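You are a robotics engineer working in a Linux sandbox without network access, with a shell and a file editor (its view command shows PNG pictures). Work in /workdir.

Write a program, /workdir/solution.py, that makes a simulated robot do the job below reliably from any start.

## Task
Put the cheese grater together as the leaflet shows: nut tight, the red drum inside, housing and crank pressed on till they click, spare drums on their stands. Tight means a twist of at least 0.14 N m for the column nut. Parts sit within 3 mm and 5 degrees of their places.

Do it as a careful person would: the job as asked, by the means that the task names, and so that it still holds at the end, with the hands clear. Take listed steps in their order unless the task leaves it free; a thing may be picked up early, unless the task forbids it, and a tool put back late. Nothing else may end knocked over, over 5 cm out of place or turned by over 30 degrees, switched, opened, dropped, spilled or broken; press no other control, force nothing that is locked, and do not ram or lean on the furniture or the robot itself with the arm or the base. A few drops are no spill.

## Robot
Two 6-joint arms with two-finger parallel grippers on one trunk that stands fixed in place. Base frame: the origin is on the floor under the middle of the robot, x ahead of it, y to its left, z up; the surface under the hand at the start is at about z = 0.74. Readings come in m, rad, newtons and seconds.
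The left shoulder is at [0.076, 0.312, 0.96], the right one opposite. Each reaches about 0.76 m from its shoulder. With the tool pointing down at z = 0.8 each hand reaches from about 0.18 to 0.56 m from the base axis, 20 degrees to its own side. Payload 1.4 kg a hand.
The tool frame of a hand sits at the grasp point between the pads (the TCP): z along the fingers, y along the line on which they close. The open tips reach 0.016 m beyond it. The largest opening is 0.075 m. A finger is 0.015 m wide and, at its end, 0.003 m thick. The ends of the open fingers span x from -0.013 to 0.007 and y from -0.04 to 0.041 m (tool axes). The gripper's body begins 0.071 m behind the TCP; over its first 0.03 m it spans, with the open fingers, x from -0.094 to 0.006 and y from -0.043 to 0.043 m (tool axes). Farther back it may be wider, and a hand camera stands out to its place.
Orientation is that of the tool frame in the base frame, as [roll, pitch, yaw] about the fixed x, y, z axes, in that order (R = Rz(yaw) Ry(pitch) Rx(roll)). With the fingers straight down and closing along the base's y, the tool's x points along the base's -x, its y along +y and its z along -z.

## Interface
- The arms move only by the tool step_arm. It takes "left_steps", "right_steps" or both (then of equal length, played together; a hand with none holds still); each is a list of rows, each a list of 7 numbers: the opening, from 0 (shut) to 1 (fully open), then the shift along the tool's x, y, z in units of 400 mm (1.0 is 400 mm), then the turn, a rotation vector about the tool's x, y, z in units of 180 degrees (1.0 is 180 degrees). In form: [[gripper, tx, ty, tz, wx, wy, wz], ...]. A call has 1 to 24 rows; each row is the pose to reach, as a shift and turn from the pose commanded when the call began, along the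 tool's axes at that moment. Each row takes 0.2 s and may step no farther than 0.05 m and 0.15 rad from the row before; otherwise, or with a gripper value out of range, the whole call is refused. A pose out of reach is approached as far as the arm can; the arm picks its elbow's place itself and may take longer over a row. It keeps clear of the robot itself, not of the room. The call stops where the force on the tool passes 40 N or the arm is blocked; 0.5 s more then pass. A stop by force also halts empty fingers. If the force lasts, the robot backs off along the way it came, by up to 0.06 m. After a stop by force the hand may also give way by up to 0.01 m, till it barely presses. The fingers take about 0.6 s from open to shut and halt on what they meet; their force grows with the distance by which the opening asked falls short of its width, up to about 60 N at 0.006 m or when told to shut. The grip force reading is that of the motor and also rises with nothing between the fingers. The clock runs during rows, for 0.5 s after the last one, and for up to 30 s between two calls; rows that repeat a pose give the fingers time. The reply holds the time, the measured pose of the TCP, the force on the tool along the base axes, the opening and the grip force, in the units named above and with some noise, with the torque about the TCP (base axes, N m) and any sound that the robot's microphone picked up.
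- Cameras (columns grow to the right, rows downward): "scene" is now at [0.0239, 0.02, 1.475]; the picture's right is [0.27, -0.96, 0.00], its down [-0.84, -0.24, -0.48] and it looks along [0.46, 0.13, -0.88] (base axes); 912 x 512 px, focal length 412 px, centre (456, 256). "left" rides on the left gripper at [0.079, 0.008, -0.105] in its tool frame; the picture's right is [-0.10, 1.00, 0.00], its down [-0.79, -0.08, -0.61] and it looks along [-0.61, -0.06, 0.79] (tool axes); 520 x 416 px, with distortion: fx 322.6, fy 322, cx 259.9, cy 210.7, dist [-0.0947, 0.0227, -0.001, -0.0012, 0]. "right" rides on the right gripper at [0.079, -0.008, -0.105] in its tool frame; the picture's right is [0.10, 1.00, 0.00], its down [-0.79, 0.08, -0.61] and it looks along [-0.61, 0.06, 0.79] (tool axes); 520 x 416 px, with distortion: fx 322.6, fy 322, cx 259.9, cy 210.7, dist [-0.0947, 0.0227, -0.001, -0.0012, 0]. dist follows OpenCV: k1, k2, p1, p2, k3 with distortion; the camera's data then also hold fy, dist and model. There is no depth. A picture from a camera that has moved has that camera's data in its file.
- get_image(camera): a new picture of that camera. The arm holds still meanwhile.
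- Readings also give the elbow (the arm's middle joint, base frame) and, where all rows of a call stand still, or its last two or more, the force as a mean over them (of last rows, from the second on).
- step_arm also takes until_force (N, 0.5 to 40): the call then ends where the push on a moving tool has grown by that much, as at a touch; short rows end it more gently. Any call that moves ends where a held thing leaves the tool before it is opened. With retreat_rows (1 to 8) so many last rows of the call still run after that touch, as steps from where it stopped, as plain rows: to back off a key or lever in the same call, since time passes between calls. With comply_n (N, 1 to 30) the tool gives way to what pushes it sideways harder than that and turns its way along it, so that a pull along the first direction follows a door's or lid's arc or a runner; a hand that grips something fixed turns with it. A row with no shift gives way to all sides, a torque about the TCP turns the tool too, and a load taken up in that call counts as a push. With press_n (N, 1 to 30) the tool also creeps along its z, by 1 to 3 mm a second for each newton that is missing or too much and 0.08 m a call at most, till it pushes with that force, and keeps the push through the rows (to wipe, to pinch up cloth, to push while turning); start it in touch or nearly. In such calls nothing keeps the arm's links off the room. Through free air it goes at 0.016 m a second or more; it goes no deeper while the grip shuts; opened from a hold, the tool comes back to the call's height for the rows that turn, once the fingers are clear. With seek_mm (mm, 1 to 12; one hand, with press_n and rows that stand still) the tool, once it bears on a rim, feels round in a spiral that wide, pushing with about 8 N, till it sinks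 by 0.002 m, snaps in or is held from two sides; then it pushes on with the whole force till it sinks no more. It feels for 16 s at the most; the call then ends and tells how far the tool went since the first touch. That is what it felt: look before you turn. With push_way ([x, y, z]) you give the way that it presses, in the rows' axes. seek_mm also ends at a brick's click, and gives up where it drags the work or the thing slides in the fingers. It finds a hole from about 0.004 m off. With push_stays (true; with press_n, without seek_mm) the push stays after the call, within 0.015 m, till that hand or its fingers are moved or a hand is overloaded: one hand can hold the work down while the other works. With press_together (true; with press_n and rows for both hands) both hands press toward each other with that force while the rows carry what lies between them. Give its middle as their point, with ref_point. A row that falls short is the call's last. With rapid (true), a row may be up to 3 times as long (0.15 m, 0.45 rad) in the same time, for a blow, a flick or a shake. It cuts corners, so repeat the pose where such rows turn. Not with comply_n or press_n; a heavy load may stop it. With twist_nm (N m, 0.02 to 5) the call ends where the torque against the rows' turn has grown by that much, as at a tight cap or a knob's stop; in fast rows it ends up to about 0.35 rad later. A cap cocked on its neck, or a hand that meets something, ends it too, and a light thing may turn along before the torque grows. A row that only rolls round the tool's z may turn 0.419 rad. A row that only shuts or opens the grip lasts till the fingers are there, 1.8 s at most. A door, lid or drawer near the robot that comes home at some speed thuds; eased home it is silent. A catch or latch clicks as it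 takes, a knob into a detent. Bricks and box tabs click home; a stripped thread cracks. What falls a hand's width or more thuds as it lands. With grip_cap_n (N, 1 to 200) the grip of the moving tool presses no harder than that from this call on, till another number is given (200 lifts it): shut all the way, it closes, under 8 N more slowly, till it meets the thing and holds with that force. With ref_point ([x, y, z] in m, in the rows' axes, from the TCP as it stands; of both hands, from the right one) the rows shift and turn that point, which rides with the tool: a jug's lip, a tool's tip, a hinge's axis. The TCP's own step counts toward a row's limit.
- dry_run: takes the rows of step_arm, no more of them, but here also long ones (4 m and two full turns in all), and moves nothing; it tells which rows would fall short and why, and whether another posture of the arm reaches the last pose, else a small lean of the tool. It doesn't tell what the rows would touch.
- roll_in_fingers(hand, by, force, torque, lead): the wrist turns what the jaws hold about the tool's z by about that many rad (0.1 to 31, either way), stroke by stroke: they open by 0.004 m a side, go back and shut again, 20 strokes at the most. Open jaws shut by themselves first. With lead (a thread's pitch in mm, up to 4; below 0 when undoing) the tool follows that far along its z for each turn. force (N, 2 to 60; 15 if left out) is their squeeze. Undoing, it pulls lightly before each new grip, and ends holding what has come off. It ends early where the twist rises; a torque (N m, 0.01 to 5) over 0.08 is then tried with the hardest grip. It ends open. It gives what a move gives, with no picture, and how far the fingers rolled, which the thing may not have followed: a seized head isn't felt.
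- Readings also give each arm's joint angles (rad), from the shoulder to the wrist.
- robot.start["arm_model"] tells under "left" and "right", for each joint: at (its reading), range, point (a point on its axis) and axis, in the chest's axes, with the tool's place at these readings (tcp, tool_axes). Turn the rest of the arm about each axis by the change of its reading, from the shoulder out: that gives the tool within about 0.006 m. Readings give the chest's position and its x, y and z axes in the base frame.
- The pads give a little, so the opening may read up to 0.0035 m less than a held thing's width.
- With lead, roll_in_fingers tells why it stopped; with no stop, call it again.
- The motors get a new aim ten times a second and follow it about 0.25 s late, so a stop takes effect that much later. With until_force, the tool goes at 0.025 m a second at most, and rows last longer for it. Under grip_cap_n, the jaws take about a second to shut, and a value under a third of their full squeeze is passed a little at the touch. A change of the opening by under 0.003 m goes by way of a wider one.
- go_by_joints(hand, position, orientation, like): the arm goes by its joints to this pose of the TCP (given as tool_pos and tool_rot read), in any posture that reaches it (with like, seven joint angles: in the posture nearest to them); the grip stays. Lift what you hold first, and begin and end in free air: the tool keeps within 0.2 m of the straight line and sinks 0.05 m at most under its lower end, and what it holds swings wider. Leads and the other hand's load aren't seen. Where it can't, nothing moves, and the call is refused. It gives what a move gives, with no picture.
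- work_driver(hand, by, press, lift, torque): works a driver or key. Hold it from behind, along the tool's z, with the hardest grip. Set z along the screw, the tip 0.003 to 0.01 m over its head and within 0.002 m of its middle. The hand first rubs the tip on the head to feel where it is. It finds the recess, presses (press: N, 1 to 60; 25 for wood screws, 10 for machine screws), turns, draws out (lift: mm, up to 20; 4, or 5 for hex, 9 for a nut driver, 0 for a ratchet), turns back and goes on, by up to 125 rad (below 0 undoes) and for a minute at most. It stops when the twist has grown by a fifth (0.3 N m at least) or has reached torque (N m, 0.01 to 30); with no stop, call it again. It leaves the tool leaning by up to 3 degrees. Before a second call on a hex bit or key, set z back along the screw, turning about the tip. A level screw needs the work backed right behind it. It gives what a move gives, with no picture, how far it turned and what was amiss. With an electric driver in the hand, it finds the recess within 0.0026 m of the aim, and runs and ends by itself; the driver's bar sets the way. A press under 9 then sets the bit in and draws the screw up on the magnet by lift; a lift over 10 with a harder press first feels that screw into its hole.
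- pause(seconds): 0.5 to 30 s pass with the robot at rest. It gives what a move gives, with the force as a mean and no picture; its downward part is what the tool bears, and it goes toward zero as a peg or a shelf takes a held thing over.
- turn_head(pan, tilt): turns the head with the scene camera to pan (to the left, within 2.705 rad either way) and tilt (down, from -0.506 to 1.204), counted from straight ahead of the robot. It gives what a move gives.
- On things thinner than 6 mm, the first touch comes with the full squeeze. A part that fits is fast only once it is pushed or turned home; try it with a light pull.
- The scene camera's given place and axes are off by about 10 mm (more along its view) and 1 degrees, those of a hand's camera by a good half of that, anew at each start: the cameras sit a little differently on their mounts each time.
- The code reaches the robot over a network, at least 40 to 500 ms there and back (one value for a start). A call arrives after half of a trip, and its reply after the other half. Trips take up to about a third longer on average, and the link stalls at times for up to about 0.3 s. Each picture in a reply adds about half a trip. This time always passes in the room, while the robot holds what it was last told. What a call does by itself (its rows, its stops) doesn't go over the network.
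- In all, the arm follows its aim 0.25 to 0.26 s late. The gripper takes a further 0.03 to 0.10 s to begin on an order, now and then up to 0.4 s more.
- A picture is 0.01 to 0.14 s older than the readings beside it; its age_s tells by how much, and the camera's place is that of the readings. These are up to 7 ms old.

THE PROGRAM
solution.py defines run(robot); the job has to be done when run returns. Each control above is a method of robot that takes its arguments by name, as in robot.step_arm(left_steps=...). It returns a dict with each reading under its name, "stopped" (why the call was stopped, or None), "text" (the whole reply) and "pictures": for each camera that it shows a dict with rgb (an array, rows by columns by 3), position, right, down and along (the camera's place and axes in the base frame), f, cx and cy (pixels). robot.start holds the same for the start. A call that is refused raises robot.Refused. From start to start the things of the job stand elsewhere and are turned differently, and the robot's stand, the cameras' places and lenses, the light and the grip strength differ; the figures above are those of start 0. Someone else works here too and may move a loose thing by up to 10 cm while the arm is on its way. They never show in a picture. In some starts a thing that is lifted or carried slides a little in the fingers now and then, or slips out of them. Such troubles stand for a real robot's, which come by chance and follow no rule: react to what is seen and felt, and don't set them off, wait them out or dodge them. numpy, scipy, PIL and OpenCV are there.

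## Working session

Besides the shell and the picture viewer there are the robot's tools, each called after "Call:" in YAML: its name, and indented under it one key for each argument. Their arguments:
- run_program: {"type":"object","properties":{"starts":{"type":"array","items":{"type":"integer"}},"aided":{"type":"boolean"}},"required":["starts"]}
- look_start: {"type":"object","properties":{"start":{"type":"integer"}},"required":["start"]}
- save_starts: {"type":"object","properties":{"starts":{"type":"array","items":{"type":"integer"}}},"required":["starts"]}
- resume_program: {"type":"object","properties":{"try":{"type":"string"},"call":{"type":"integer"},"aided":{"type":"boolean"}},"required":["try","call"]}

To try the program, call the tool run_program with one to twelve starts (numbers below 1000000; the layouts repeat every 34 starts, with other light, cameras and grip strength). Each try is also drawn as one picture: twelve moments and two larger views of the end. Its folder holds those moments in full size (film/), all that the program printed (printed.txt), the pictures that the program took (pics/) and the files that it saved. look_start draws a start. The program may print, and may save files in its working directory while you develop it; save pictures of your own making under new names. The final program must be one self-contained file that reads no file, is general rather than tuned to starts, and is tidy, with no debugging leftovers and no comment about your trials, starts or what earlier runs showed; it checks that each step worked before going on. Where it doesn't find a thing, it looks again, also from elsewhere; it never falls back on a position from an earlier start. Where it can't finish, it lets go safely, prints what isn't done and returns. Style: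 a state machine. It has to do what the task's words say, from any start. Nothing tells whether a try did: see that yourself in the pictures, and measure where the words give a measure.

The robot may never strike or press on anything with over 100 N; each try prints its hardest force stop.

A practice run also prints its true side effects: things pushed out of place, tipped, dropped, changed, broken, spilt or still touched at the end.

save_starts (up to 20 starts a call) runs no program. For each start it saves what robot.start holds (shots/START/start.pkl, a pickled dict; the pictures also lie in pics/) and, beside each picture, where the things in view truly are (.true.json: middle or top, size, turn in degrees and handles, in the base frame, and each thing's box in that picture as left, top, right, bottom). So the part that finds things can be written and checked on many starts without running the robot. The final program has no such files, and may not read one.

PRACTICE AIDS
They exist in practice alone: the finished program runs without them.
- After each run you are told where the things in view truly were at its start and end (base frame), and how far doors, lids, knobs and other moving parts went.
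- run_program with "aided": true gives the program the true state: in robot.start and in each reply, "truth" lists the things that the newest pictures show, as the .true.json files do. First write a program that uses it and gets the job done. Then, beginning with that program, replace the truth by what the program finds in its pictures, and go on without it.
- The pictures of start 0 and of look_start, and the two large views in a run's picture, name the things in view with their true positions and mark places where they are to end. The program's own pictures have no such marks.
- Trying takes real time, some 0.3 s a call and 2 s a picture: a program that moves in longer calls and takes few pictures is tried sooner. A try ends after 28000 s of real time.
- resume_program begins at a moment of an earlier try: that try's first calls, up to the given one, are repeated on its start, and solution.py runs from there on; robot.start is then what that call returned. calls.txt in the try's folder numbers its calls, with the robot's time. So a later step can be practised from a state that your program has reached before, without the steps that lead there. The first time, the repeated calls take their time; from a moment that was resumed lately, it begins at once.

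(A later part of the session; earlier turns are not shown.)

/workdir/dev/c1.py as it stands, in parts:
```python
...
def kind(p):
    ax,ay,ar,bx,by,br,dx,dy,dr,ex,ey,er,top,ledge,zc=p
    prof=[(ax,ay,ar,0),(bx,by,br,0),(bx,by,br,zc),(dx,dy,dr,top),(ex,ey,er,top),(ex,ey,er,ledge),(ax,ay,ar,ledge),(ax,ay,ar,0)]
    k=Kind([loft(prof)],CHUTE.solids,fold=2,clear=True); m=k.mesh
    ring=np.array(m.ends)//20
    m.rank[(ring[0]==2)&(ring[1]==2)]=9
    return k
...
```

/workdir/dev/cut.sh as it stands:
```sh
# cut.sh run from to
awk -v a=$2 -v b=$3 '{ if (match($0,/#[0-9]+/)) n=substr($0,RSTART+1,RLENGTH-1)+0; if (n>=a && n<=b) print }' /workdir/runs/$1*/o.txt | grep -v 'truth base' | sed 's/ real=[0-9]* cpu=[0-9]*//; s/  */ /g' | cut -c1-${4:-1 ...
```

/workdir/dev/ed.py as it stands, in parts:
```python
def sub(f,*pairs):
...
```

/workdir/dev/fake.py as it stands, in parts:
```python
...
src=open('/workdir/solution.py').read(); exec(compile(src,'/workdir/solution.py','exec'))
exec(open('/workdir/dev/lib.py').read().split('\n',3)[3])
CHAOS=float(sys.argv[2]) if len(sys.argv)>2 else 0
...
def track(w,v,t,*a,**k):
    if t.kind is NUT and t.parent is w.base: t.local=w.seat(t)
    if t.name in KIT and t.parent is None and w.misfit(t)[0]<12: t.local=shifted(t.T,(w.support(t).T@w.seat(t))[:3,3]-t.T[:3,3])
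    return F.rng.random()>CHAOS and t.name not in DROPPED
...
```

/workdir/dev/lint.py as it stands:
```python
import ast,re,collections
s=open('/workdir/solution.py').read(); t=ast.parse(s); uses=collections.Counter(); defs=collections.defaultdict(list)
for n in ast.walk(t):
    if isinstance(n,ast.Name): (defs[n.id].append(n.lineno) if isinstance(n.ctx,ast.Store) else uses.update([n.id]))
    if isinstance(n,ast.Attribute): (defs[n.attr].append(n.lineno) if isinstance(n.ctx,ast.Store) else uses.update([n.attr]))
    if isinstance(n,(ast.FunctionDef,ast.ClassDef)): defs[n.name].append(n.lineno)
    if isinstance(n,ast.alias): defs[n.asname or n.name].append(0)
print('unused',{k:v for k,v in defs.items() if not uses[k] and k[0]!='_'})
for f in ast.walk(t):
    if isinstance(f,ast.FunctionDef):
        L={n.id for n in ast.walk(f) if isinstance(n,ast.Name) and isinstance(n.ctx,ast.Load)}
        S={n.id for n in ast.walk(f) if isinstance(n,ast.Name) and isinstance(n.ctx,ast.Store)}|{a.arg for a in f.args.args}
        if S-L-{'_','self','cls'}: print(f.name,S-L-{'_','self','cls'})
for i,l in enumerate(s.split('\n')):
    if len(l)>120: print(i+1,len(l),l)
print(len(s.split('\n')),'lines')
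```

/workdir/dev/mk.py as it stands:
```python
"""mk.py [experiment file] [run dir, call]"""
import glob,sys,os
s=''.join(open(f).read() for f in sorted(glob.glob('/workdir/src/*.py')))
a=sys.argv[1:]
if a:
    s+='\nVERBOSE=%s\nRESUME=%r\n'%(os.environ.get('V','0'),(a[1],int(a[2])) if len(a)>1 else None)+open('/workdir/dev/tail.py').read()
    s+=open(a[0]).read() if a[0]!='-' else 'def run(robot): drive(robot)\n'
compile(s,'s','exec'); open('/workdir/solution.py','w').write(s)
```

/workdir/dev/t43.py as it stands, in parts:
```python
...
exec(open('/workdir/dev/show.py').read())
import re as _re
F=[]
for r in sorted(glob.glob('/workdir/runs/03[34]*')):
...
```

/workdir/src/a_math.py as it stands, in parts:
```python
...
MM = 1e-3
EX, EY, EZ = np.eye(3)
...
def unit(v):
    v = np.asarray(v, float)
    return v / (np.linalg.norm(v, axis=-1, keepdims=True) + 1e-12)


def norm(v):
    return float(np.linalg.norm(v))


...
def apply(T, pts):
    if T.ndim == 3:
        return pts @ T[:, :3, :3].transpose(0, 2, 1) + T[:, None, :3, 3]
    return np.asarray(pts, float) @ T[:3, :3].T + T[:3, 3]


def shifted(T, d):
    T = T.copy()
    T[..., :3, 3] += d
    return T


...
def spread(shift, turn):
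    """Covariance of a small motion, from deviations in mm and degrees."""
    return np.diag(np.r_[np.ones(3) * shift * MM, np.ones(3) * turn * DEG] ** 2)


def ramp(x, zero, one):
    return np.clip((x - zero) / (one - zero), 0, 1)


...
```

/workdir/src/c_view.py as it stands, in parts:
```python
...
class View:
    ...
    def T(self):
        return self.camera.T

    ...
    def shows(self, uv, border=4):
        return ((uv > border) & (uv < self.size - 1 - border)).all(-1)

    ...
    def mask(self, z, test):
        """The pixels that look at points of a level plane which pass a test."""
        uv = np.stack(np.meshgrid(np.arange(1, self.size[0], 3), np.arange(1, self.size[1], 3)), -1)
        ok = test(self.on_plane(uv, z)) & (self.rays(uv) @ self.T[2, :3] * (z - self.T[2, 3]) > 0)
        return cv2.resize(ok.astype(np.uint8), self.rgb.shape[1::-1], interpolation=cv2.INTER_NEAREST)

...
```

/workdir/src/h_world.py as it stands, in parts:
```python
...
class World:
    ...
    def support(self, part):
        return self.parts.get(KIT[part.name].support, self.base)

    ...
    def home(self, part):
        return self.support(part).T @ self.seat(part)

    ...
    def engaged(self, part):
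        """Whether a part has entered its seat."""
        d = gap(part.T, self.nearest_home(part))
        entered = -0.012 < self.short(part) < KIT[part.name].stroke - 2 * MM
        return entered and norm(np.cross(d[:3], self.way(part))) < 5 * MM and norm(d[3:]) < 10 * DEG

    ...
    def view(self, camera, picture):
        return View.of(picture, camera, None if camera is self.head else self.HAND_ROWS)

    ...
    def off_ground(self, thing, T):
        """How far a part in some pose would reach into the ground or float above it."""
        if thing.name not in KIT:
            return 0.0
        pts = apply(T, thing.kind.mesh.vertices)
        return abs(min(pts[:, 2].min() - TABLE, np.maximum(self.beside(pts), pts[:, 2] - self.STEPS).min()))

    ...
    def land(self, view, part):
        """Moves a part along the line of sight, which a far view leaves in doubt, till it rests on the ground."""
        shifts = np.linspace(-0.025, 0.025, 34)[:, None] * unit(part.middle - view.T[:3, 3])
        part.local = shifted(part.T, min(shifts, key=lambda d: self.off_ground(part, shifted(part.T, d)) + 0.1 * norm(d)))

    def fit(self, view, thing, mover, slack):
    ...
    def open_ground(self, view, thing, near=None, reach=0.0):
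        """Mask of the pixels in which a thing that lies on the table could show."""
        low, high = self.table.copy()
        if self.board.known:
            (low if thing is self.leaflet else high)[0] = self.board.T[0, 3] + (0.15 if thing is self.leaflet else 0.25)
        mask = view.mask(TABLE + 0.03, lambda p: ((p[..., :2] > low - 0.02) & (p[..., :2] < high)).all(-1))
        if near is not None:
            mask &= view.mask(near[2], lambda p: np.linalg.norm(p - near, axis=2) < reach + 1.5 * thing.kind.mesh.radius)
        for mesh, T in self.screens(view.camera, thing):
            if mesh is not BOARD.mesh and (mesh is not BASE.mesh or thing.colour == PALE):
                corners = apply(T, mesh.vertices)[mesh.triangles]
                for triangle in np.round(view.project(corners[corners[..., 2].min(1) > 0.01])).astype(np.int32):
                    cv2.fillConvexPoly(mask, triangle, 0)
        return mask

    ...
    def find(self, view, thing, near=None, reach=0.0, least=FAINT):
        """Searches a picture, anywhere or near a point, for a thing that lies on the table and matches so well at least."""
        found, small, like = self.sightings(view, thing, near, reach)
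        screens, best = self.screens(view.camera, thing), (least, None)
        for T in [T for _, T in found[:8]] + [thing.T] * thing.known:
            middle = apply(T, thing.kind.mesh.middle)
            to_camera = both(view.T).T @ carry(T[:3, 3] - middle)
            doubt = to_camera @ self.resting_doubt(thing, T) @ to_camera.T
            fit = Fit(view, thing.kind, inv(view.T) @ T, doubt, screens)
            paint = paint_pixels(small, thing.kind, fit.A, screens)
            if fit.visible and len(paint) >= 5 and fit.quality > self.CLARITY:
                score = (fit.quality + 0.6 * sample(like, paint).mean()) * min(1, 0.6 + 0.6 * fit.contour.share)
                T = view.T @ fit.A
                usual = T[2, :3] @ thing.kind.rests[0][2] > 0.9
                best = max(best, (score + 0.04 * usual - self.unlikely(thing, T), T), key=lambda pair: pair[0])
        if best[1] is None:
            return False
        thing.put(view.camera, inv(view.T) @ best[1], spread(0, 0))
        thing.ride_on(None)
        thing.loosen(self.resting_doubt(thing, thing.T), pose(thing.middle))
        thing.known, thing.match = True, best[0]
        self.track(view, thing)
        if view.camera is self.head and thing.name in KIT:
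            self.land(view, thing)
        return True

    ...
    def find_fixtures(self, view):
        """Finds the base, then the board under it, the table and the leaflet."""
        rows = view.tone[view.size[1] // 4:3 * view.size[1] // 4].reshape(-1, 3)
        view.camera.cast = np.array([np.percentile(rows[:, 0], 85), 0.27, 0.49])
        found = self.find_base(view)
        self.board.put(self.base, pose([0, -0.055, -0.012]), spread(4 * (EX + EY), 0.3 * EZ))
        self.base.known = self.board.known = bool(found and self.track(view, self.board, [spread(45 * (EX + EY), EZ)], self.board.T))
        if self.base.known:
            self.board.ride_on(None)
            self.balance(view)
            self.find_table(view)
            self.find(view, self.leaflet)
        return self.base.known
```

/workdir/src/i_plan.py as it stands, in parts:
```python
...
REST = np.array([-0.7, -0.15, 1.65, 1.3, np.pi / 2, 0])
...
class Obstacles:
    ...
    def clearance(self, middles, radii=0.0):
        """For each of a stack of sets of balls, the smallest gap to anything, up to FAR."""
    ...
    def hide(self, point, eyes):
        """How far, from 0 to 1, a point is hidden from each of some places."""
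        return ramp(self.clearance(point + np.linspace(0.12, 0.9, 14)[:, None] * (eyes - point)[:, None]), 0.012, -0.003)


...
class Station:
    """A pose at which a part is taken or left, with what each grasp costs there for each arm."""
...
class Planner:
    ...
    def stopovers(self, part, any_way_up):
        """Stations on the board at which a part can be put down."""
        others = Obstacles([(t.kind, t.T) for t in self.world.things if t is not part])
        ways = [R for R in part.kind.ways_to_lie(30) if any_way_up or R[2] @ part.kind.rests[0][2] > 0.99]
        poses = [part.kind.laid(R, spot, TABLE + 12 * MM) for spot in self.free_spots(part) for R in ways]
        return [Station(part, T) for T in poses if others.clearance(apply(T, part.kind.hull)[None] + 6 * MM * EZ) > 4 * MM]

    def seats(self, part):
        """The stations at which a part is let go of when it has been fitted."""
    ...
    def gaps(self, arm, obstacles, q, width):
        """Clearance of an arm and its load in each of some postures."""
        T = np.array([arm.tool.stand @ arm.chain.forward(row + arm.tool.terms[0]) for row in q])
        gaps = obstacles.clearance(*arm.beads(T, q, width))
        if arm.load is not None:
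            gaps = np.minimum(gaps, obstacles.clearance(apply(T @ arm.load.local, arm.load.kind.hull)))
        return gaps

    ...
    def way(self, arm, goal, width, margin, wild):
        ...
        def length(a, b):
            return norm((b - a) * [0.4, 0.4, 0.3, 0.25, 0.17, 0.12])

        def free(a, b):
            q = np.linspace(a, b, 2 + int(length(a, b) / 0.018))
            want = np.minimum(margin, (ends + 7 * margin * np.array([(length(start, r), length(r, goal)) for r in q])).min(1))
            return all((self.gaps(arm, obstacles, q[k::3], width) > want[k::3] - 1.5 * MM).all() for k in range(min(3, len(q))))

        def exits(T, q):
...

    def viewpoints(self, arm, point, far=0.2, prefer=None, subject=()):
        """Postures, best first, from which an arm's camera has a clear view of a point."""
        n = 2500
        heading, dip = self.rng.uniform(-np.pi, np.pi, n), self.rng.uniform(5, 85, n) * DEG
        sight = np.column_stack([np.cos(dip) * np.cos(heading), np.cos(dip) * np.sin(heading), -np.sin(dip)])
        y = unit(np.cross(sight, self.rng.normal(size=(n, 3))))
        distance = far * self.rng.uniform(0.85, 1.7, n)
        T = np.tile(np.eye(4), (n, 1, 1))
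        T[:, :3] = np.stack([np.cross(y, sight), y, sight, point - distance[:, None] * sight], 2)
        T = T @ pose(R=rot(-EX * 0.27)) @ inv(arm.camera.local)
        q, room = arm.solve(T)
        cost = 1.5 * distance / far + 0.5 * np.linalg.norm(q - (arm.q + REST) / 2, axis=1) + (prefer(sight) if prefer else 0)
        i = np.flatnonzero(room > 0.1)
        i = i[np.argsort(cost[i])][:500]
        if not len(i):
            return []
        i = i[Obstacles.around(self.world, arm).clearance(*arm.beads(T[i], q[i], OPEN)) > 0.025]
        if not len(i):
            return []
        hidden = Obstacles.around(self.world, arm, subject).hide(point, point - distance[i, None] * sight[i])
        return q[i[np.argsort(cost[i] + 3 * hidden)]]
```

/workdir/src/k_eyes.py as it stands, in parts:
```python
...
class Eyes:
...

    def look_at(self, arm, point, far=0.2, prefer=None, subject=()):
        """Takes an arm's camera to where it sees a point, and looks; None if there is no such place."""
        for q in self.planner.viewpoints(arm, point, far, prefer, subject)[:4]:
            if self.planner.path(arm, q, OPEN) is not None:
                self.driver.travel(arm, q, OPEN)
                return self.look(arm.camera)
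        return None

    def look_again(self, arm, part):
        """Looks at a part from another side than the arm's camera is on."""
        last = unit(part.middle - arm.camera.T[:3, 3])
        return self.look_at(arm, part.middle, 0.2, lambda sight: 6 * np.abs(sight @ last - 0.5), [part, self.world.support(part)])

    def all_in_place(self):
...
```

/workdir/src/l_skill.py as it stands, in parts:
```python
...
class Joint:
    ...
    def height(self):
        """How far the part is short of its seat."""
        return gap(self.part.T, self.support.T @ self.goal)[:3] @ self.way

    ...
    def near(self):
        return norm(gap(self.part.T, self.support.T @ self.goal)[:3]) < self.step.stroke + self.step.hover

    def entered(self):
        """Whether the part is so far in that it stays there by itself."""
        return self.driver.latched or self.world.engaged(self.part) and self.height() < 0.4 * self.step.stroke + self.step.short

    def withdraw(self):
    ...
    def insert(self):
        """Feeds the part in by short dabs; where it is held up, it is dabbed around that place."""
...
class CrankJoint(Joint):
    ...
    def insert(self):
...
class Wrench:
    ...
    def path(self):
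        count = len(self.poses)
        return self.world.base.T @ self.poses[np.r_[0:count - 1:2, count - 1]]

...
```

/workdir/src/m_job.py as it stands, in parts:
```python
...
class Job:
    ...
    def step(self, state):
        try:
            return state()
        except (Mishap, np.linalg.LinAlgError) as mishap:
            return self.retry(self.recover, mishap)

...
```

```bash
cd /workdir; cat > /tmp/e.py <<'EOF'
import sys; sys.path.insert(0,'/workdir/dev')
from ed import sub
sub('a','import re\n','''"""Puts the cheese grater together as its leaflet shows.

Models of the parts are fitted to the edges in the pictures, and one filter keeps the poses of all things
together with the errors of arms and cameras. The state machine `Job` takes the leaflet's steps in order.
For each it finds the part, plans a grasp, picks, carries and fits it, and looks whether it is home.
After a mishap it frees the hands, looks again and retries.
"""

import re
''')
sub('h','''        part.local = shifted(part.T, min(shifts, key=lambda d: self.off_ground(part, shifted(part.T, d)) + 0.1 * norm(d)))
''','''        costs = [self.off_ground(part, shifted(part.T, shift)) + 0.1 * norm(shift) for shift in shifts]
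        part.local = shifted(part.T, shifts[np.argmin(costs)])
''',
'''            mask &= view.mask(near[2], lambda p: np.linalg.norm(p - near, axis=2) < reach + 1.5 * thing.kind.mesh.radius)
''','''            radius = reach + 1.5 * thing.kind.mesh.radius
            mask &= view.mask(near[2], lambda p: np.linalg.norm(p - near, axis=2) < radius)
''',
'for a thing that lies on the table and matches so well at least.','for a thing on the table that matches so well at least.',
'''        self.base.known = self.board.known = bool(found and self.track(view, self.board, [spread(45 * (EX + EY), EZ)], self.board.T))
        if self.base.known:
''','''        found = found and self.track(view, self.board, [spread(45 * (EX + EY), EZ)], self.board.T)
        self.base.known = self.board.known = bool(found)
        if found:
''')
sub('i','''        return ramp(self.clearance(point + np.linspace(0.12, 0.9, 14)[:, None] * (eyes - point)[:, None]), 0.012, -0.003)
''','''        sights = point + np.linspace(0.12, 0.9, 14)[:, None] * (eyes - point)[:, None]
        return ramp(self.clearance(sights), 0.012, -0.003)
''',
'''        return [Station(part, T) for T in poses if others.clearance(apply(T, part.kind.hull)[None] + 6 * MM * EZ) > 4 * MM]
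''','''        return [Station(part, T) for T in poses
                if others.clearance(apply(T, part.kind.hull)[None] + 6 * MM * EZ) > 4 * MM]
''',
'''            want = np.minimum(margin, (ends + 7 * margin * np.array([(length(start, r), length(r, goal)) for r in q])).min(1))
            return all((self.gaps(arm, obstacles, q[k::3], width) > want[k::3] - 1.5 * MM).all() for k in range(min(3, len(q))))
''','''            from_ends = np.array([(length(start, row), length(row, goal)) for row in q])
            want = np.minimum(margin, (ends + 7 * margin * from_ends).min(1)) - 1.5 * MM
            return all((self.gaps(arm, obstacles, q[k::3], width) > want[k::3]).all() for k in range(min(3, len(q))))
''',
'''        cost = 1.5 * distance / far + 0.5 * np.linalg.norm(q - (arm.q + REST) / 2, axis=1) + (prefer(sight) if prefer else 0)
''','''        cost = 1.5 * distance / far + 0.5 * np.linalg.norm(q - (arm.q + REST) / 2, axis=1) + prefer(sight)
''','def viewpoints(self, arm, point, far=0.2, prefer=None, subject=()):','def viewpoints(self, arm, point, far, prefer, subject):')
sub('k','def look_at(self, arm, point, far=0.2, prefer=None, subject=()):','def look_at(self, arm, point, far, prefer, subject=()):',
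'''        last = unit(part.middle - arm.camera.T[:3, 3])
        return self.look_at(arm, part.middle, 0.2, lambda sight: 6 * np.abs(sight @ last - 0.5), [part, self.world.support(part)])
''','''        last, subject = unit(part.middle - arm.camera.T[:3, 3]), [part, self.world.support(part)]
        return self.look_at(arm, part.middle, 0.2, lambda sight: 6 * np.abs(sight @ last - 0.5), subject)
''')
sub('l','''        return self.driver.latched or self.world.engaged(self.part) and self.height() < 0.4 * self.step.stroke + self.step.short
''','''        deep = self.height() < 0.4 * self.step.stroke + self.step.short
        return self.driver.latched or (deep and self.world.engaged(self.part))
''')
EOF
python3 /tmp/e.py; python3 dev/mk.py; python3 dev/lint.py; cat dev/e5.py; cat dev/sum.py; sed -n 1,39p dev/tail.py | cut -c1-170; sed -n 86,200p dev/tail.py; python3 dev/mk.py -; OMP_NUM_THREADS=1 timeout 500 python3 dev/fake.py '[4]' 2>&1 | tail -5
```

```text
unused {}
2622 lines
def run(robot): drive(robot,lambda j,s:j.mishaps>=4)
"""sum.py [n runs | prefix]: one line per part"""
import sys,glob,re,os
a=sys.argv[1] if len(sys.argv)>1 else sorted(os.listdir('/workdir/runs'))[-1][:3]
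os.system('date')
for r in sorted(glob.glob(f'/workdir/runs/{a}*')):
    print('####',os.path.basename(r)); o=''; dabs=0; part='-'
    if not os.path.exists(r+'/o.txt'): print(open(r+'/printed.txt').read()[-600:]); continue
    for l in open(r+'/o.txt'):
        m=re.match(r'== #(\d+) t=(\d+).*cpu=\d+ (\w+) ?(.*)',l)
        if m:
            n,t,s,p=m.groups()
            if s=='choose': o+=(' d%d'%dabs if dabs else '')+' |'; dabs=0
            elif p!=part: part=p; o+=' %s#%s'%(p[:3].upper(),n)
            if s=='search': o+=' search'
        elif 'plan ' in l: w=l.split(); o+=' %s%s%s'%(w[1][0],w[3],'' if 'seat True' in l else '*')
        elif '> to' in l: dabs+=1
        elif 'misfit' in l: w=l.split(); o+=' (%s,%s)'%(w[1],w[3])
        elif 'PRINT' in l: o+=' [#%s %s]'%(n,l[6:].replace('Trouble: ','').replace('; the commanded pose is now the measured one','').strip()[:90])
        elif 'heard' in l: o+=' <%s>'%re.search(r"heard: ([^']*)",l).group(1)
        elif 'NOTE stopped' in l: o+=' <stop%s>'%l.split()[0]
        elif 'Error' in l: o+=' !!'+l.strip()
    print(o,'t=',t)

# ---- dev harness ----
import pickle, io, time, traceback, os, sys
np.set_printoptions(precision=1,suppress=True,linewidth=200)
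_G=globals()
_TN={'base':'grater base','column':'grater column','nut':'column nut','green drum':'fine drum','blue drum':'medium drum','red drum':'coarse drum','housing':'grater housin
_OUT=[None]
def say(*a):
    if _OUT[0] is None: _OUT[0]=open('o.txt','w')
    _OUT[0].write(' '.join(map(str,a))+'\n'); _OUT[0].flush()
def _named():
    d={k:v for k,v in _G.items() if isinstance(v,Kind) or (isinstance(v,type) and v.__module__==Kind.__module__)}
    for k,v in list(d.items()):
        if isinstance(v,Kind) and v in GRASPS: d['grasps '+k]=GRASPS[v]
    return d
class _P(pickle.Pickler):
    def __init__(s,f): super().__init__(f); s.ids={id(v):k for k,v in _named().items()}
    def persistent_id(s,o): return 'robot' if isinstance(o,Rec) else s.ids.get(id(o))
def dump(o,path):
    with open(path,'wb') as f: _P(f).dump(o)
def load(path,robot=None):
    u=pickle.Unpickler(open(path,'rb')); d=_named(); d['robot']=robot
    class U(pickle.Unpickler):
        def persistent_load(s,k): return d[k]
    return U(open(path,'rb')).load()
class Rec:
    def __init__(s,r,n=0): s.r=r; s.start=r.start; s.Refused=r.Refused; s.n=n; s.f=open('log.pkl','wb'); s.truth={}; s.last=r.start; s.job=None; pickle.dump(('start',n,{}
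    def after(s):
        if s.job and os.path.exists('w%03d.pkl'%s.n): dump(s.job.world,'a%03d.pkl'%s.n)
    def __getattr__(s,name):
        def f(**kw):
            s.after(); r=getattr(s.r,name)(**kw); s.n+=1
            pickle.dump((name,s.n,kw,r),s.f); s.f.flush()
            if name=='get_image':
                s.truth={t['name']:t for t in (r.get('truth') or [])} if not isinstance(r.get('truth'),dict) else {t['name']:t for t in r['truth']['things']}
                if s.job: dump(s.job.world,'w%03d.pkl'%s.n)
                say('  #%d pic %s'%(s.n,kw['camera']))
            else:
                s.last=r
    rec=Rec(robot,RESUME[1] if RESUME else 0); _hook(rec); _G['REC']=rec
    if RESUME:
        job,name=load('/workdir/runs/%s/s%03d.pkl'%RESUME,rec); state=getattr(job,name)
    else: job=Job(rec); state=job.survey
    rec.job=job; t0=time.time()
    try:
        while state:
            dump((job,state.__name__),'s%03d.pkl'%rec.n)
            say('== #%d t=%.0f real=%.0f mem=%d,cpu=%.0f %s %s'%(rec.n,rec.last.get('clock',0),time.time()-t0,__import__('resource').getrusage(0).ru_maxrss>>10,time.process_time(),state.__name__,job.part.name if job.part else ''))
            if stop and stop(job,state): break
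            name=state.__name__; state=job.step(state) if hasattr(job,'step') else state()
            if name=='plan' and job.transfer: t=job.transfer; say('   plan',t.arm.hand,'tilt %.0f'%(np.arccos(-(job.part.T@t.grasp)[2,2])/DEG),'at',t.grasp[:3,3]*1e3,'w',t.width,'seat',t.target.seat,'cost %.1f'%t.cost)
    except Exception: say(traceback.format_exc())
    rec.after(); return job
def st(j,tag):
    a=j.arm; o=[j.height()]; d=gap(j.support.T@j.goal,j.part.T); say('   >',tag,'#%d'%REC.n,'h %.1f'%(o[0]*1e3),d[:3]*1e3,d[3:]/DEG,'F',REC.last[a.hand+'_ft_force'],'w',a.width,*([] if not getattr(j,'prop',None) else ['P',gap(j.prop.hand_at(0),j.prop.arm.tool.T)[:3]*1e3,REC.last[j.prop.arm.hand+'_ft_force']]))
def tru(*ns):
    for n in ns:
        e=REC.truth.get(_TN[n])
        if e: say('   truth',n,e['centre'],e['yaw'],e['tilt'])
4 t=570 calls 302 cpu 26 [] ['PRINT The grater is assembled.']
```

```bash
cd /workdir; echo 'def run(robot): drive(robot,lambda j,s:j.mishaps>=5)' > dev/e5.py; python3 dev/mk.py dev/e5.py; df -h /workdir | tail -1; du -sh runs
```

```text
/dev/vda        252G   12G   70G  15% /
11G	runs
```

Call:
run_program:
  starts: [200,201,202,203,204,205,206,207,208,209]
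  aided: true

```text
start 200: the program ran to its end; ended at 744 s after 365 calls; force stops 0; side effects: none; picture: runs/036_start200/film.png
truly, at the start (base frame, m): grater column middle [0.473, -0.133, 0.795], turned -122.0 degrees; coarse drum middle [0.307, 0.332, 0.784], turned 3.0 degrees; fine drum middle [0.457, 0.314, 0.802], turned 22.0 degrees; medium drum middle [0.275, 0.452, 0.802], turned -83.0 degrees; feed chute middle [0.287, -0.338, 0.775], turned -175.0 degrees; food pusher middle [0.425, 0.621, 0.761], turned -166.0 degrees; catch cup middle [0.46, 0.475, 0.778], turned 97.0 degrees; column nut middle [0.239, -0.229, 0.761], turned 153.0 degrees; grater housing middle [0.426, -0.244, 0.801], turned 5.0 degrees; grater crank middle [0.3, -0.116, 0.763], turned 0.0 degrees; grater board middle [0.397, 0.112, 0.759], turned -90.0 degrees; grater base middle [0.452, 0.112, 0.768], turned -90.0 degrees; green napkin middle [0.349, 0.783, 0.76], its own corners [[0.371, 0.768, 0.74], [0.333, 0.663, 0.741], [0.396, 0.743, 0.751], [0.332, 0.927, 0.741]], 18% lying open
truly, at the end (base frame, m): grater column middle [0.458, 0.058, 0.809], turned -90.0 degrees; coarse drum middle [0.417, 0.053, 0.883], turned 180.0 degrees; fine drum middle [0.496, 0.21, 0.816], turned 3.0 degrees; medium drum middle [0.496, 0.141, 0.816], turned -137.0 degrees; feed chute middle [0.417, 0.058, 0.946], turned -90.0 degrees; food pusher middle [0.417, 0.058, 0.955], turned 90.0 degrees; catch cup middle [0.416, 0.137, 0.792], turned 7.0 degrees; column nut middle [0.499, 0.059, 0.781], turned -108.0 degrees; grater housing middle [0.417, 0.055, 0.881], turned -90.0 degrees; grater crank middle [0.425, -0.011, 0.857], turned -1.0 degrees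; green napkin middle [0.353, 0.782, 0.758], its own corners [[0.371, 0.769, 0.74], [0.357, 0.661, 0.741], [0.404, 0.749, 0.741], [0.331, 0.927, 0.741]], 19% lying open

start 201: the program ran to its end; ended at 872 s after 372 calls; force stops 0; side effects: none; picture: runs/036_start201/film.png
truly, at the start (base frame, m): grater column middle [0.458, -0.133, 0.795], turned -90.0 degrees; coarse drum middle [0.307, 0.282, 0.784], turned 54.0 degrees; fine drum middle [0.323, 0.005, 0.802], turned 94.0 degrees; medium drum middle [0.32, 0.597, 0.767], turned 176.0 degrees; feed chute middle [0.304, -0.352, 0.779], turned 122.0 degrees; food pusher middle [0.517, 0.551, 0.764], turned -151.0 degrees; catch cup middle [0.518, 0.367, 0.778], turned 31.0 degrees; column nut middle [0.243, -0.238, 0.761], turned 0.0 degrees; grater housing middle [0.497, -0.285, 0.801], turned -173.0 degrees; grater crank middle [0.299, -0.166, 0.763], turned 0.0 degrees; green napkin middle [0.35, 0.733, 0.76], its own corners [[0.371, 0.718, 0.74], [0.333, 0.612, 0.741], [0.396, 0.693, 0.751], [0.332, 0.877, 0.741]], 18% lying open; grater board middle [0.397, 0.062, 0.759], turned -90.0 degrees; grater base middle [0.452, 0.062, 0.768], turned -90.0 degrees
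truly, at the end (base frame, m): grater column middle [0.459, 0.008, 0.809], turned -90.0 degrees; coarse drum middle [0.418, 0.004, 0.884], turned 179.0 degrees; fine drum middle [0.497, 0.159, 0.816], turned 67.0 degrees; medium drum middle [0.497, 0.089, 0.816], turned 132.0 degrees; feed chute middle [0.417, 0.008, 0.946], turned -91.0 degrees; food pusher middle [0.418, 0.008, 0.955], turned -91.0 degrees; catch cup middle [0.417, 0.087, 0.792], turned -30.0 degrees; column nut middle [0.499, 0.008, 0.781], turned 28.0 degrees; grater housing middle [0.417, 0.005, 0.881], turned -91.0 degrees; grater crank middle [0.421, -0.06, 0.857], turned -2.0 degrees; green napkin middle [0.35, 0.733, 0.76], its own corners [[0.371, 0.718, 0.74], [0.333, 0.612, 0.741], [0.396, 0.693, 0.751], [0.332, 0.877, 0.741]], 18% lying open

start 202: the program ran to its end; ended at 1045 s after 543 calls; force stops 0; side effects: none; picture: runs/036_start202/film.png
truly, at the start (base frame, m): grater column middle [0.4, 0.018, 0.795], turned -16.0 degrees; coarse drum middle [0.407, 0.232, 0.784], turned 79.0 degrees; fine drum middle [0.481, 0.248, 0.802], turned -93.0 degrees; medium drum middle [0.62, 0.308, 0.802], turned 125.0 degrees; feed chute middle [0.432, -0.297, 0.779], turned 151.0 degrees; food pusher middle [0.416, 0.349, 0.793], turned -123.0 degrees; catch cup middle [0.451, 0.435, 0.778], turned -36.0 degrees; column nut middle [0.528, -0.162, 0.761], turned -56.0 degrees; grater housing middle [0.533, -0.38, 0.801], turned -12.0 degrees; grater crank middle [0.399, -0.216, 0.763], turned 0.0 degrees; grater board middle [0.497, 0.012, 0.759], turned -90.0 degrees; green napkin middle [0.45, 0.683, 0.76], its own corners [[0.471, 0.668, 0.74],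 [0.433, 0.562, 0.741], [0.496, 0.643, 0.751], [0.432, 0.826, 0.741]], 18% lying open; grater base middle [0.552, 0.012, 0.768], turned -90.0 degrees
truly, at the end (base frame, m): grater column middle [0.556, -0.041, 0.809], turned -90.0 degrees; coarse drum middle [0.516, -0.046, 0.883], turned 179.0 degrees; fine drum middle [0.594, 0.111, 0.816], turned -99.0 degrees; medium drum middle [0.595, 0.041, 0.816], turned 152.0 degrees; feed chute middle [0.516, -0.041, 0.946], turned 90.0 degrees; food pusher middle [0.515, -0.041, 0.955], turned -91.0 degrees; catch cup middle [0.515, 0.038, 0.792], turned -51.0 degrees; column nut middle [0.598, -0.04, 0.781], turned 114.0 degrees; grater housing middle [0.515, -0.044, 0.881], turned -90.0 degrees; grater crank middle [0.517, -0.11, 0.856], turned -7.0 degrees

start 203: the program ran to its end; ended at 783 s after 351 calls; force stops 0; side effects: none; picture: runs/036_start203/film.png
truly, at the start (base frame, m): grater column middle [0.441, -0.069, 0.795], turned 73.0 degrees; coarse drum middle [0.307, 0.332, 0.784], turned 4.0 degrees; fine drum middle [0.276, 0.218, 0.802], turned 170.0 degrees; medium drum middle [0.507, 0.431, 0.802], turned 77.0 degrees; feed chute middle [0.293, -0.34, 0.774], turned -167.0 degrees; catch cup middle [0.416, 0.397, 0.778], turned 130.0 degrees; column nut middle [0.457, -0.261, 0.761], turned -4.0 degrees; grater housing middle [0.448, -0.183, 0.801], turned 11.0 degrees; grater crank middle [0.299, -0.116, 0.763], turned 0.0 degrees; grater board middle [0.397, 0.112, 0.759], turned -90.0 degrees; grater base middle [0.452, 0.112, 0.768], turned -90.0 degrees
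truly, at the end (base frame, m): grater column middle [0.458, 0.057, 0.809], turned -90.0 degrees; coarse drum middle [0.417, 0.052, 0.883], turned 179.0 degrees; fine drum middle [0.495, 0.209, 0.816], turned 150.0 degrees; medium drum middle [0.497, 0.137, 0.816], turned 46.0 degrees; feed chute middle [0.417, 0.057, 0.946], turned -90.0 degrees; food pusher middle [0.416, 0.057, 0.955], turned 89.0 degrees; catch cup middle [0.416, 0.136, 0.792], turned 110.0 degrees; column nut middle [0.499, 0.057, 0.781], turned 103.0 degrees; grater housing middle [0.417, 0.054, 0.881], turned -91.0 degrees; grater crank middle [0.42, -0.012, 0.857], turned -4.0 degrees; green napkin middle [0.35, 0.783, 0.76], its own corners [[0.371, 0.768, 0.74], [0.333, 0.662, 0.741], [0.396, 0.743, 0.751], [0.332, 0.927, 0.741]], 18% lying open

start 204: the program ran to its end; ended at 1009 s after 448 calls; force stops 0; side effects: none; picture: runs/036_start204/film.png
truly, at the start (base frame, m): grater column middle [0.502, -0.107, 0.795], turned -9.0 degrees; coarse drum middle [0.407, 0.332, 0.784], turned 167.0 degrees; fine drum middle [0.359, 0.167, 0.802], turned 40.0 degrees; medium drum middle [0.314, 0.554, 0.795], turned 171.0 degrees; feed chute middle [0.488, -0.309, 0.779], turned -11.0 degrees; food pusher middle [0.342, 0.432, 0.793], turned 142.0 degrees; catch cup middle [0.433, 0.596, 0.766], turned 24.0 degrees; column nut middle [0.52, -0.204, 0.761], turned 131.0 degrees; grater housing middle [0.377, -0.309, 0.801], turned 104.0 degrees; grater crank middle [0.399, -0.116, 0.763], turned 0.0 degrees; green napkin middle [0.45, 0.783, 0.76], its own corners [[0.471, 0.768, 0.74], [0.433, 0.662, 0.741], [0.496, 0.743, 0.751], [0.432, 0.926, 0.741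]], 18% lying open
truly, at the end (base frame, m): grater column middle [0.558, 0.056, 0.809], turned -90.0 degrees; coarse drum middle [0.517, 0.052, 0.883], turned 179.0 degrees; fine drum middle [0.598, 0.206, 0.816], turned 47.0 degrees; medium drum middle [0.597, 0.137, 0.816], turned 73.0 degrees; feed chute middle [0.517, 0.057, 0.946], turned -91.0 degrees; food pusher middle [0.516, 0.057, 0.955], turned 89.0 degrees; catch cup middle [0.517, 0.135, 0.792], turned -70.0 degrees; column nut middle [0.599, 0.056, 0.781], turned 177.0 degrees; grater housing middle [0.517, 0.054, 0.881], turned -90.0 degrees; grater crank middle [0.52, -0.012, 0.856], turned -2.0 degrees

start 205: the program ran to its end; ended at 752 s after 333 calls; force stops 0; side effects: none; picture: runs/036_start205/film.png
truly, at the start (base frame, m): grater column middle [0.458, -0.283, 0.795], turned -90.0 degrees; coarse drum middle [0.307, 0.132, 0.784], turned 78.0 degrees; fine drum middle [0.461, 0.132, 0.802], turned 78.0 degrees; medium drum middle [0.289, 0.437, 0.767], turned 165.0 degrees; feed chute middle [0.344, -0.501, 0.779], turned 99.0 degrees; food pusher middle [0.371, 0.235, 0.793], turned 115.0 degrees; catch cup middle [0.483, 0.332, 0.778], turned 95.0 degrees; column nut middle [0.34, -0.06, 0.761], turned -116.0 degrees; grater housing middle [0.292, -0.409, 0.801], turned -165.0 degrees; grater crank middle [0.299, -0.316, 0.763], turned 0.0 degrees; green napkin middle [0.349, 0.583, 0.76], its own corners [[0.371, 0.568, 0.74], [0.333, 0.462, 0.741], [0.396, 0.543, 0.751], [0.332, 0.727, 0.741]], 18% lying open; grater board middle [0.397, -0.088, 0.759], turned -90.0 degrees; grater base middle [0.452, -0.088, 0.768], turned -90.0 degrees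; red striped towel middle [0.605, 0.532, 0.759], its own corners [[0.58, 0.619, 0.753], [0.514, 0.499, 0.741], [0.592, 0.423, 0.742], [0.778, 0.571, 0.742]], 31% lying open
truly, at the end (base frame, m): grater column middle [0.457, -0.143, 0.809], turned -90.0 degrees; coarse drum middle [0.416, -0.147, 0.883], turned 179.0 degrees; fine drum middle [0.495, 0.008, 0.816], turned 58.0 degrees; medium drum middle [0.496, -0.061, 0.816], turned -166.0 degrees; feed chute middle [0.416, -0.143, 0.946], turned 89.0 degrees; food pusher middle [0.416, -0.143, 0.955], turned 89.0 degrees; catch cup middle [0.415, -0.063, 0.792], turned 81.0 degrees; column nut middle [0.498, -0.143, 0.781], turned 125.0 degrees; grater housing middle [0.416, -0.145, 0.881], turned -91.0 degrees; grater crank middle [0.419, -0.211, 0.857], turned -4.0 degrees; green napkin middle [0.347, 0.582, 0.757], its own corners [[0.37, 0.569, 0.741], [0.334, 0.46, 0.741], [0.397, 0.541, 0.746], [0.332, 0.726, 0.741]], 19% lying open

start 206: the program ran to its end; ended at 1083 s after 492 calls; force stops 0; side effects: none; picture: runs/036_start206/film.png
truly, at the start (base frame, m): grater column middle [0.532, -0.315, 0.795], turned 136.0 degrees; coarse drum middle [0.407, 0.332, 0.784], turned 65.0 degrees; fine drum middle [0.601, 0.527, 0.802], turned -137.0 degrees; medium drum middle [0.491, 0.483, 0.802], turned 75.0 degrees; feed chute middle [0.481, -0.16, 0.779], turned -90.0 degrees; food pusher middle [0.494, 0.308, 0.793], turned -47.0 degrees; catch cup middle [0.397, 0.227, 0.778], turned 25.0 degrees; column nut middle [0.43, 0.006, 0.761], turned -134.0 degrees; grater housing middle [0.603, -0.085, 0.801], turned -79.0 degrees; grater crank middle [0.399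, -0.116, 0.763], turned 0.0 degrees; grater board middle [0.497, 0.112, 0.759], turned -90.0 degrees; grater base middle [0.552, 0.112, 0.768], turned -90.0 degrees
truly, at the end (base frame, m): grater column middle [0.558, 0.054, 0.809], turned -91.0 degrees; coarse drum middle [0.517, 0.05, 0.883], turned 178.0 degrees; fine drum middle [0.598, 0.205, 0.816], turned 137.0 degrees; medium drum middle [0.597, 0.136, 0.816], turned 134.0 degrees; feed chute middle [0.517, 0.055, 0.946], turned -91.0 degrees; food pusher middle [0.517, 0.055, 0.955], turned -91.0 degrees; catch cup middle [0.517, 0.134, 0.792], turned -115.0 degrees; column nut middle [0.599, 0.054, 0.781], turned -28.0 degrees; grater housing middle [0.516, 0.052, 0.881], turned -91.0 degrees; grater crank middle [0.521, -0.015, 0.857], turned -4.0 degrees

start 207: the program ran to its end; ended at 731 s after 314 calls; force stops 0; side effects: none; picture: runs/036_start207/film.png
truly, at the start (base frame, m): grater column middle [0.285, -0.411, 0.795], turned -93.0 degrees; coarse drum middle [0.307, 0.232, 0.784], turned 26.0 degrees; fine drum middle [0.298, 0.379, 0.802], turned -46.0 degrees; medium drum middle [0.489, 0.251, 0.802], turned 16.0 degrees; feed chute middle [0.454, -0.257, 0.779], turned 64.0 degrees; food pusher middle [0.262, 0.079, 0.793], turned -164.0 degrees; catch cup middle [0.446, 0.432, 0.778], turned -72.0 degrees; column nut middle [0.303, -0.006, 0.761], turned 135.0 degrees; grater housing middle [0.438, -0.376, 0.801], turned -4.0 degrees; grater crank middle [0.3, -0.216, 0.763], turned 0.0 degrees; grater board middle [0.397, 0.012, 0.759], turned -90.0 degrees; grater base middle [0.452, 0.012, 0.768], turned -90.0 degrees
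truly, at the end (base frame, m): grater column middle [0.456, -0.043, 0.809], turned -91.0 degrees; coarse drum middle [0.415, -0.047, 0.883], turned 179.0 degrees; fine drum middle [0.495, 0.107, 0.816], turned 109.0 degrees; medium drum middle [0.495, 0.038, 0.816], turned 146.0 degrees; feed chute middle [0.415, -0.042, 0.946], turned 89.0 degrees; food pusher middle [0.415, -0.042, 0.955], turned 89.0 degrees; catch cup middle [0.414, 0.037, 0.792], turned -95.0 degrees; column nut middle [0.496, -0.043, 0.781], turned -175.0 degrees; grater housing middle [0.415, -0.045, 0.881], turned -91.0 degrees; grater crank middle [0.418, -0.111, 0.857], turned -4.0 degrees; green napkin middle [0.349, 0.683, 0.76], its own corners [[0.371, 0.668, 0.74], [0.333, 0.563, 0.741], [0.396, 0.643, 0.751], [0.332, 0.827, 0.741]], 18% lying open

start 208: the program ran to its end; ended at 766 s after 358 calls; force stops 0; side effects: none; picture: runs/036_start208/film.png
truly, at the start (base frame, m): grater column middle [0.381, -0.299, 0.795], turned 125.0 degrees; coarse drum middle [0.257, 0.332, 0.784], turned 0.0 degrees; fine drum middle [0.46, 0.311, 0.802], turned 91.0 degrees; medium drum middle [0.47, 0.49, 0.802], turned 142.0 degrees; feed chute middle [0.333, -0.196, 0.779], turned 164.0 degrees; food pusher middle [0.286, 0.485, 0.793], turned -80.0 degrees; catch cup middle [0.37, 0.398, 0.778], turned 26.0 degrees; column nut middle [0.278, 0.103, 0.761], turned -50.0 degrees; grater housing middle [0.483, -0.091, 0.801], turned 88.0 degrees; grater crank middle [0.249, -0.116, 0.763], turned 0.0 degrees; grater board middle [0.347, 0.112, 0.759], turned -90.0 degrees; grater base middle [0.402, 0.112, 0.768], turned -90.0 degrees; grater leaflet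 middle [0.717, 0.121, 0.873], turned -73.0 degrees
truly, at the end (base frame, m): grater column middle [0.407, 0.058, 0.809], turned -90.0 degrees; coarse drum middle [0.366, 0.054, 0.883], turned 4.0 degrees; fine drum middle [0.446, 0.209, 0.816], turned 64.0 degrees; medium drum middle [0.446, 0.139, 0.816], turned 95.0 degrees; feed chute middle [0.366, 0.058, 0.946], turned 90.0 degrees; food pusher middle [0.366, 0.058, 0.955], turned -91.0 degrees; catch cup middle [0.366, 0.137, 0.792], turned -141.0 degrees; column nut middle [0.449, 0.058, 0.781], turned 118.0 degrees; grater housing middle [0.366, 0.055, 0.881], turned -90.0 degrees; grater crank middle [0.364, -0.01, 0.856], turned -176.0 degrees; green napkin middle [0.3, 0.783, 0.76], its own corners [[0.321, 0.768, 0.74], [0.283, 0.662, 0.741], [0.346, 0.743, 0.751], [0.282, 0.927, 0.741]], 18% lying open

start 209: the program ran to its end; ended at 636 s after 161 calls; force stops 0; side effects: none; picture: runs/036_start209/film.png
truly, at the start (base frame, m): grater column middle [0.252, 0.004, 0.795], turned 15.0 degrees; coarse drum middle [0.307, 0.232, 0.784], turned 64.0 degrees; fine drum middle [0.509, 0.295, 0.802], turned -75.0 degrees; medium drum middle [0.403, 0.29, 0.802], turned -21.0 degrees; feed chute middle [0.402, -0.257, 0.779], turned 23.0 degrees; food pusher middle [0.275, 0.332, 0.793], turned -122.0 degrees; catch cup middle [0.455, 0.503, 0.766], turned -1.0 degrees; column nut middle [0.317, -0.292, 0.761], turned 3.0 degrees; grater housing middle [0.414, -0.349, 0.801], turned -9.0 degrees; grater crank middle [0.299, -0.216, 0.763], turned 0.0 degrees; grater board middle [0.397, 0.012, 0.759], turned -90.0 degrees; grater base middle [0.452, 0.012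, 0.768], turned -90.0 degrees
truly, at the end (base frame, m): grater column middle [0.252, 0.004, 0.795], turned 15.0 degrees; coarse drum middle [0.307, 0.232, 0.784], turned 64.0 degrees; fine drum middle [0.509, 0.295, 0.802], turned -75.0 degrees; medium drum middle [0.403, 0.29, 0.802], turned -21.0 degrees; feed chute middle [0.402, -0.257, 0.779], turned 23.0 degrees; food pusher middle [0.275, 0.332, 0.793], turned -122.0 degrees; catch cup middle [0.455, 0.503, 0.766], turned -1.0 degrees; column nut middle [0.317, -0.292, 0.761], turned 3.0 degrees; grater housing middle [0.414, -0.349, 0.801], turned -9.0 degrees; grater crank middle [0.299, -0.216, 0.763], turned 0.0 degrees; grater leaflet middle [0.748, -0.006, 0.873], turned -86.0 degrees; grater base middle [0.452, 0.012, 0.768], turned -90.0 degrees; grater board middle [0.397, 0.012, 0.759], turned -90.0 degrees; green napkin middle [0.35, 0.683, 0.76], its own corners [[0.371, 0.668, 0.74], [0.333, 0.562, 0.741], [0.396, 0.643, 0.751], [0.332, 0.827, 0.741]], 18% lying open
```

```bash
cd /workdir; python3 dev/sum.py 036
```

```text
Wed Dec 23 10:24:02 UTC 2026
#### 036_start200
 #0 | COL#24 r20 (0.8,0.9) d4 | NUT#54 r26 (1.6,2.5) d1 | GRE#145 l1 (1.3,0.3) d1 | BLU#165 l0 (1.2,0.5) d1 | HOU#182 r30 <snap> (1.2,1.8) d2 | RED#205 l20 (1.1,0.3) d5 | CRA#236 r1 <snap> (0.7,1.2) d1 | CHU#269 r22 (0.9,0.4) d1 | PUS#289 l32 (1.6,1.4) d17 | CUP#339 l40 (1.6,0.5) d1 | #361 [#364 The grater is assembled.] t= 741
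#### 036_start201
 #0 | COL#24 r10 (0.6,0.4) d2 | NUT#44 r16 (0.4,0.1) d4 | GRE#146 l0 (1.7,0.5) d1 | BLU#165 l3* l43 (2.2,0.5) d1 | HOU#197 r22 <snap> (1.6,1.4) d2 | RED#220 l32 (2.1,0.5) d5 | CRA#249 r1 <snap> (0.7,1.0) d1 | CHU#282 r31 (2.8,1.1) (1.7,1.1) d1 | PUS#305 l32* r41 (2.8,2.8) (1.5,1.9) d6 | CUP#349 l40 (0.9,0.5) d1 | #368 [#371 The grater is assembled.] t= 870
#### 036_start202
 #0 | COL#24 r20 (0.9,0.4) d2 | NUT#47 r32 (1.8,3.7) d1 | GRE#297 l29 (0.3,0.3) d1 | BLU#317 l49 (0.3,0.2) d1 | HOU#337 r19* r30 <snap> (1.4,1.2) d2 | RED#375 l29 <stop#383> [#382 stopped in row 4 (left hand): the held thing left the tool.] search l30 (1.3,0.5) d6 | CRA#420 r2 <snap> (0.8,2.6) d3 | CHU#472 r41 (1.2,0.8) d2 | PUS#497 l70 (3.4,1.3) (2.4,0.8) d5 | CUP#522 l40 (1.4,0.6) d1 | #539 [#542 The grater is assembled.] t= 1043
#### 036_start203
 #0 | COL#24 r10* l0 (1.4,0.3) d2 | NUT#57 r24 (0.6,0.4) d1 | GRE#148 l0 (1.5,0.5) d1 | BLU#169 l0 (0.6,0.6) d1 | HOU#188 r30 <snap> (0.6,1.6) d2 | RED#212 l20 (0.6,0.7) d5 | CRA#242 r1 <snap> (2.9,1.4) (1.4,0.5) d1 | CHU#279 r26 (1.4,1.0) d1 | PUS#300 l16 (1.2,1.5) d7 | CUP#329 l40 (1.5,0.6) d1 | #347 [#350 The grater is assembled.] t= 781
#### 036_start204
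 #0 | COL#25 r40 (1.1,0.9) d2 | NUT#45 r1* l28 (0.7,2.7) d2 | GRE#238 l30 (0.9,0.2) d2 | BLU#258 l27 (1.0,0.4) d1 | HOU#278 r51 <snap> (0.9,0.3) d2 | RED#303 l20 (0.8,0.1) d5 | CRA#331 r2 <snap> (0.7,0.8) d1 | CHU#364 r50 (1.5,1.9) d1 | PUS#383 l49 (1.2,0.2) d7 | CUP#410 l6* l35 (0.5,0.4) d1 | #444 [#447 The grater is assembled.] t= 1007
#### 036_start205
 #0 | COL#24 r1 (0.6,0.4) d2 | NUT#42 r2 (0.4,0.6) d1 | GRE#128 l20 (0.5,0.2) d1 | BLU#148 l33 (0.3,0.1) d1 | HOU#168 r10 <snap> (0.3,1.9) d1 | RED#190 l33 (2.9,0.2) (2.3,1.2) d6 | CRA#223 r1 <snap> (2.5,0.6) d1 | CHU#259 r19 (1.2,1.2) d1 | PUS#278 l70 (2.7,1.4) (1.8,0.9) d6 | CUP#307 l40 (2.1,0.4) d1 | #329 [#332 The grater is assembled.] t= 748
#### 036_start206
 #0 | COL#25 r40 (0.8,0.7) d2 | NUT#45 l30 (1.0,0.2) d10 | GRE#300 l40 (1.1,0.3) d2 | BLU#318 l40 (0.4,0.1) d1 | HOU#335 r50 <snap> (1.2,0.8) d2 | RED#363 l20 (1.6,0.5) d6 | CRA#393 r1 <snap> (2.1,2.7) d1 | CHU#426 r51 (1.0,0.4) d1 | PUS#445 l69 (1.0,1.9) d6 | CUP#470 l40 (1.2,0.4) d1 | #488 [#491 The grater is assembled.] t= 1080
#### 036_start207
 #0 | COL#24 r0 (0.9,0.5) d2 | NUT#43 r5 (0.5,0.7) d1 | GRE#127 l0 (1.2,0.4) d1 | BLU#146 l10 (1.1,0.3) d1 | HOU#164 r20 <snap> (1.1,1.0) d2 | RED#188 l30 (0.9,0.4) d5 | CRA#215 r2 <snap> (2.0,0.9) d1 | CHU#246 r21 (1.2,1.0) d1 | PUS#265 r30 (1.8,1.3) d6 | CUP#292 l40 (1.2,0.4) d1 | #310 [#313 The grater is assembled.] t= 729
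#### 036_start208
 #0 | COL#24 r10 (1.0,0.8) d3 | NUT#48 l2 (0.3,0.2) d1 | GRE#132 l0 (0.6,0.4) d1 | BLU#149 l1 (0.8,0.5) d1 | HOU#166 r10* l10 <snap> (0.9,0.2) d1 | RED#204 l18 (1.5,0.2) d5 | CRA#232 r9* r1 <snap> (1.4,2.8) d1 | CHU#286 r29 (1.4,0.7) d1 | PUS#311 l20 (1.8,1.8) d6 | CUP#334 l40 (1.2,0.5) d1 | #354 [#357 The grater is assembled.] t= 764
#### 036_start209
 #0 [#0 the base is nowhere to be seen.] [#11 the base is nowhere to be seen.] [#25 the base is not where it was.] | COL#102 [#102 the column is not where it was.] search [#124 the column is not where it was.] search [#138 no hand can take the column to its place.] search [#138 the base is not where it was.] search [#161 no hand can take the column to its place.] t= 634
```

```bash
cd /workdir; bash dev/cut.sh 036_start209 0 27 | head -50; ls runs/036_start209/pics | head -5; python3 -c "
import cv2,glob,numpy as np
fs=sorted(glob.glob('runs/036_start209/pics/*scene.png')); print(fs[:3]); cv2.imwrite('v/a.png',cv2.resize(cv2.imread(fs[1]),None,fx=1.5,fy=1.5))"
```

```text
== #0 t=0 real=0 mem=96,cpu=3 survey 
 #5 pic scene
 base False q0.41 n439 s6 d[-1.4 10.4 -5.4 -0. 2. 3.8] 
 find base True 0.91 
 base False q0.39 n443 s8 d[ -4.3 25.2 -28.1 0.3 1. 0.9] 
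 #7 pic scene
 base False q0.40 n434 s1 d[ 0.5 -0.4 0.3 -0. 1.2 1.6] 
 find base True 0.93 
 board False q0.33 n546 s14 d[ -9.8 -82.5 40.4 1.1 -0.4 -0.3] 
 #9 pic scene
 find base True 0.95 
 board False q0.34 n543 s9 d[ 29.2 -96.6 71.3 -0.5 -0.5 -0.8] 
 #11 pic scene
 find base True 0.94 
 board False q0.40 n545 s24 d[ 97.8 -83.8 20.8 2. 1.8 1.4] 
PRINT Trouble: the base is nowhere to be seen.
== #11 t=17 real=22 mem=217,cpu=8 recover 
== #11 t=17 real=22 mem=217,cpu=8 survey 
 #14 pic scene
 find base True 0.98 
 board False q0.41 n546 s22 d[ 93.2 -79.5 32. 1.8 2.3 1.6] 
 #16 pic scene
 base False q0.41 n430 s1 d[ 0.9 -0.1 0.1 -0. 0.8 1.1] 
 find base True 0.93 
 board False q0.33 n545 s10 d[-30.6 -88.1 62.7 1.4 -0.3 -0.2] 
 #18 pic scene
 base False q0.41 n427 s1 d[ 0.4 -1.1 0.8 -0. 1.5 2. ] 
 find base True 0.91 
 base False q0.40 n430 s6 d[-0.6 2. -5.3 -0.7 1. 1. ] 
 #20 pic scene
 find base False 0.91 
PRINT Trouble: the base is nowhere to be seen.
== #20 t=31 real=48 mem=229,cpu=12 recover 
== #20 t=31 real=48 mem=229,cpu=12 survey 
 #23 pic scene
 find base False 0.91 
 #25 pic scene
 find base True 0.92 
 find leaflet True 1.04 
 find red drum False 0.00 
 find green drum True 0.71 err [ 16.3 15.2 -13. ] tilt 1.2/0
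 find blue drum True 0.81 err [312.2 -86. -22.3] tilt 96.7/0
 find pusher False 0.00 
 find cup False 0.00 
 find nut True 1.04 err [342.3 834.4 -6.3] tilt 97.6/0
 find crank False 0.00 
 find housing True 1.03 err [381.5 591. -0.2] tilt 2.3/0
 find column True 1.05 err [685.1 258.6 -26.6] tilt 99.7/0
 find chute True 1.17 err [531.6 0.5 4. ] tilt 37.3/0
== #25 t=38 real=202 mem=229,cpu=47 calibrate 
000_left.json
000_left.png
000_right.json
000_right.png
000_scene.json
['runs/036_start209/pics/000_scene.png', 'runs/036_start209/pics/006_scene.png', 'runs/036_start209/pics/008_scene.png']
```

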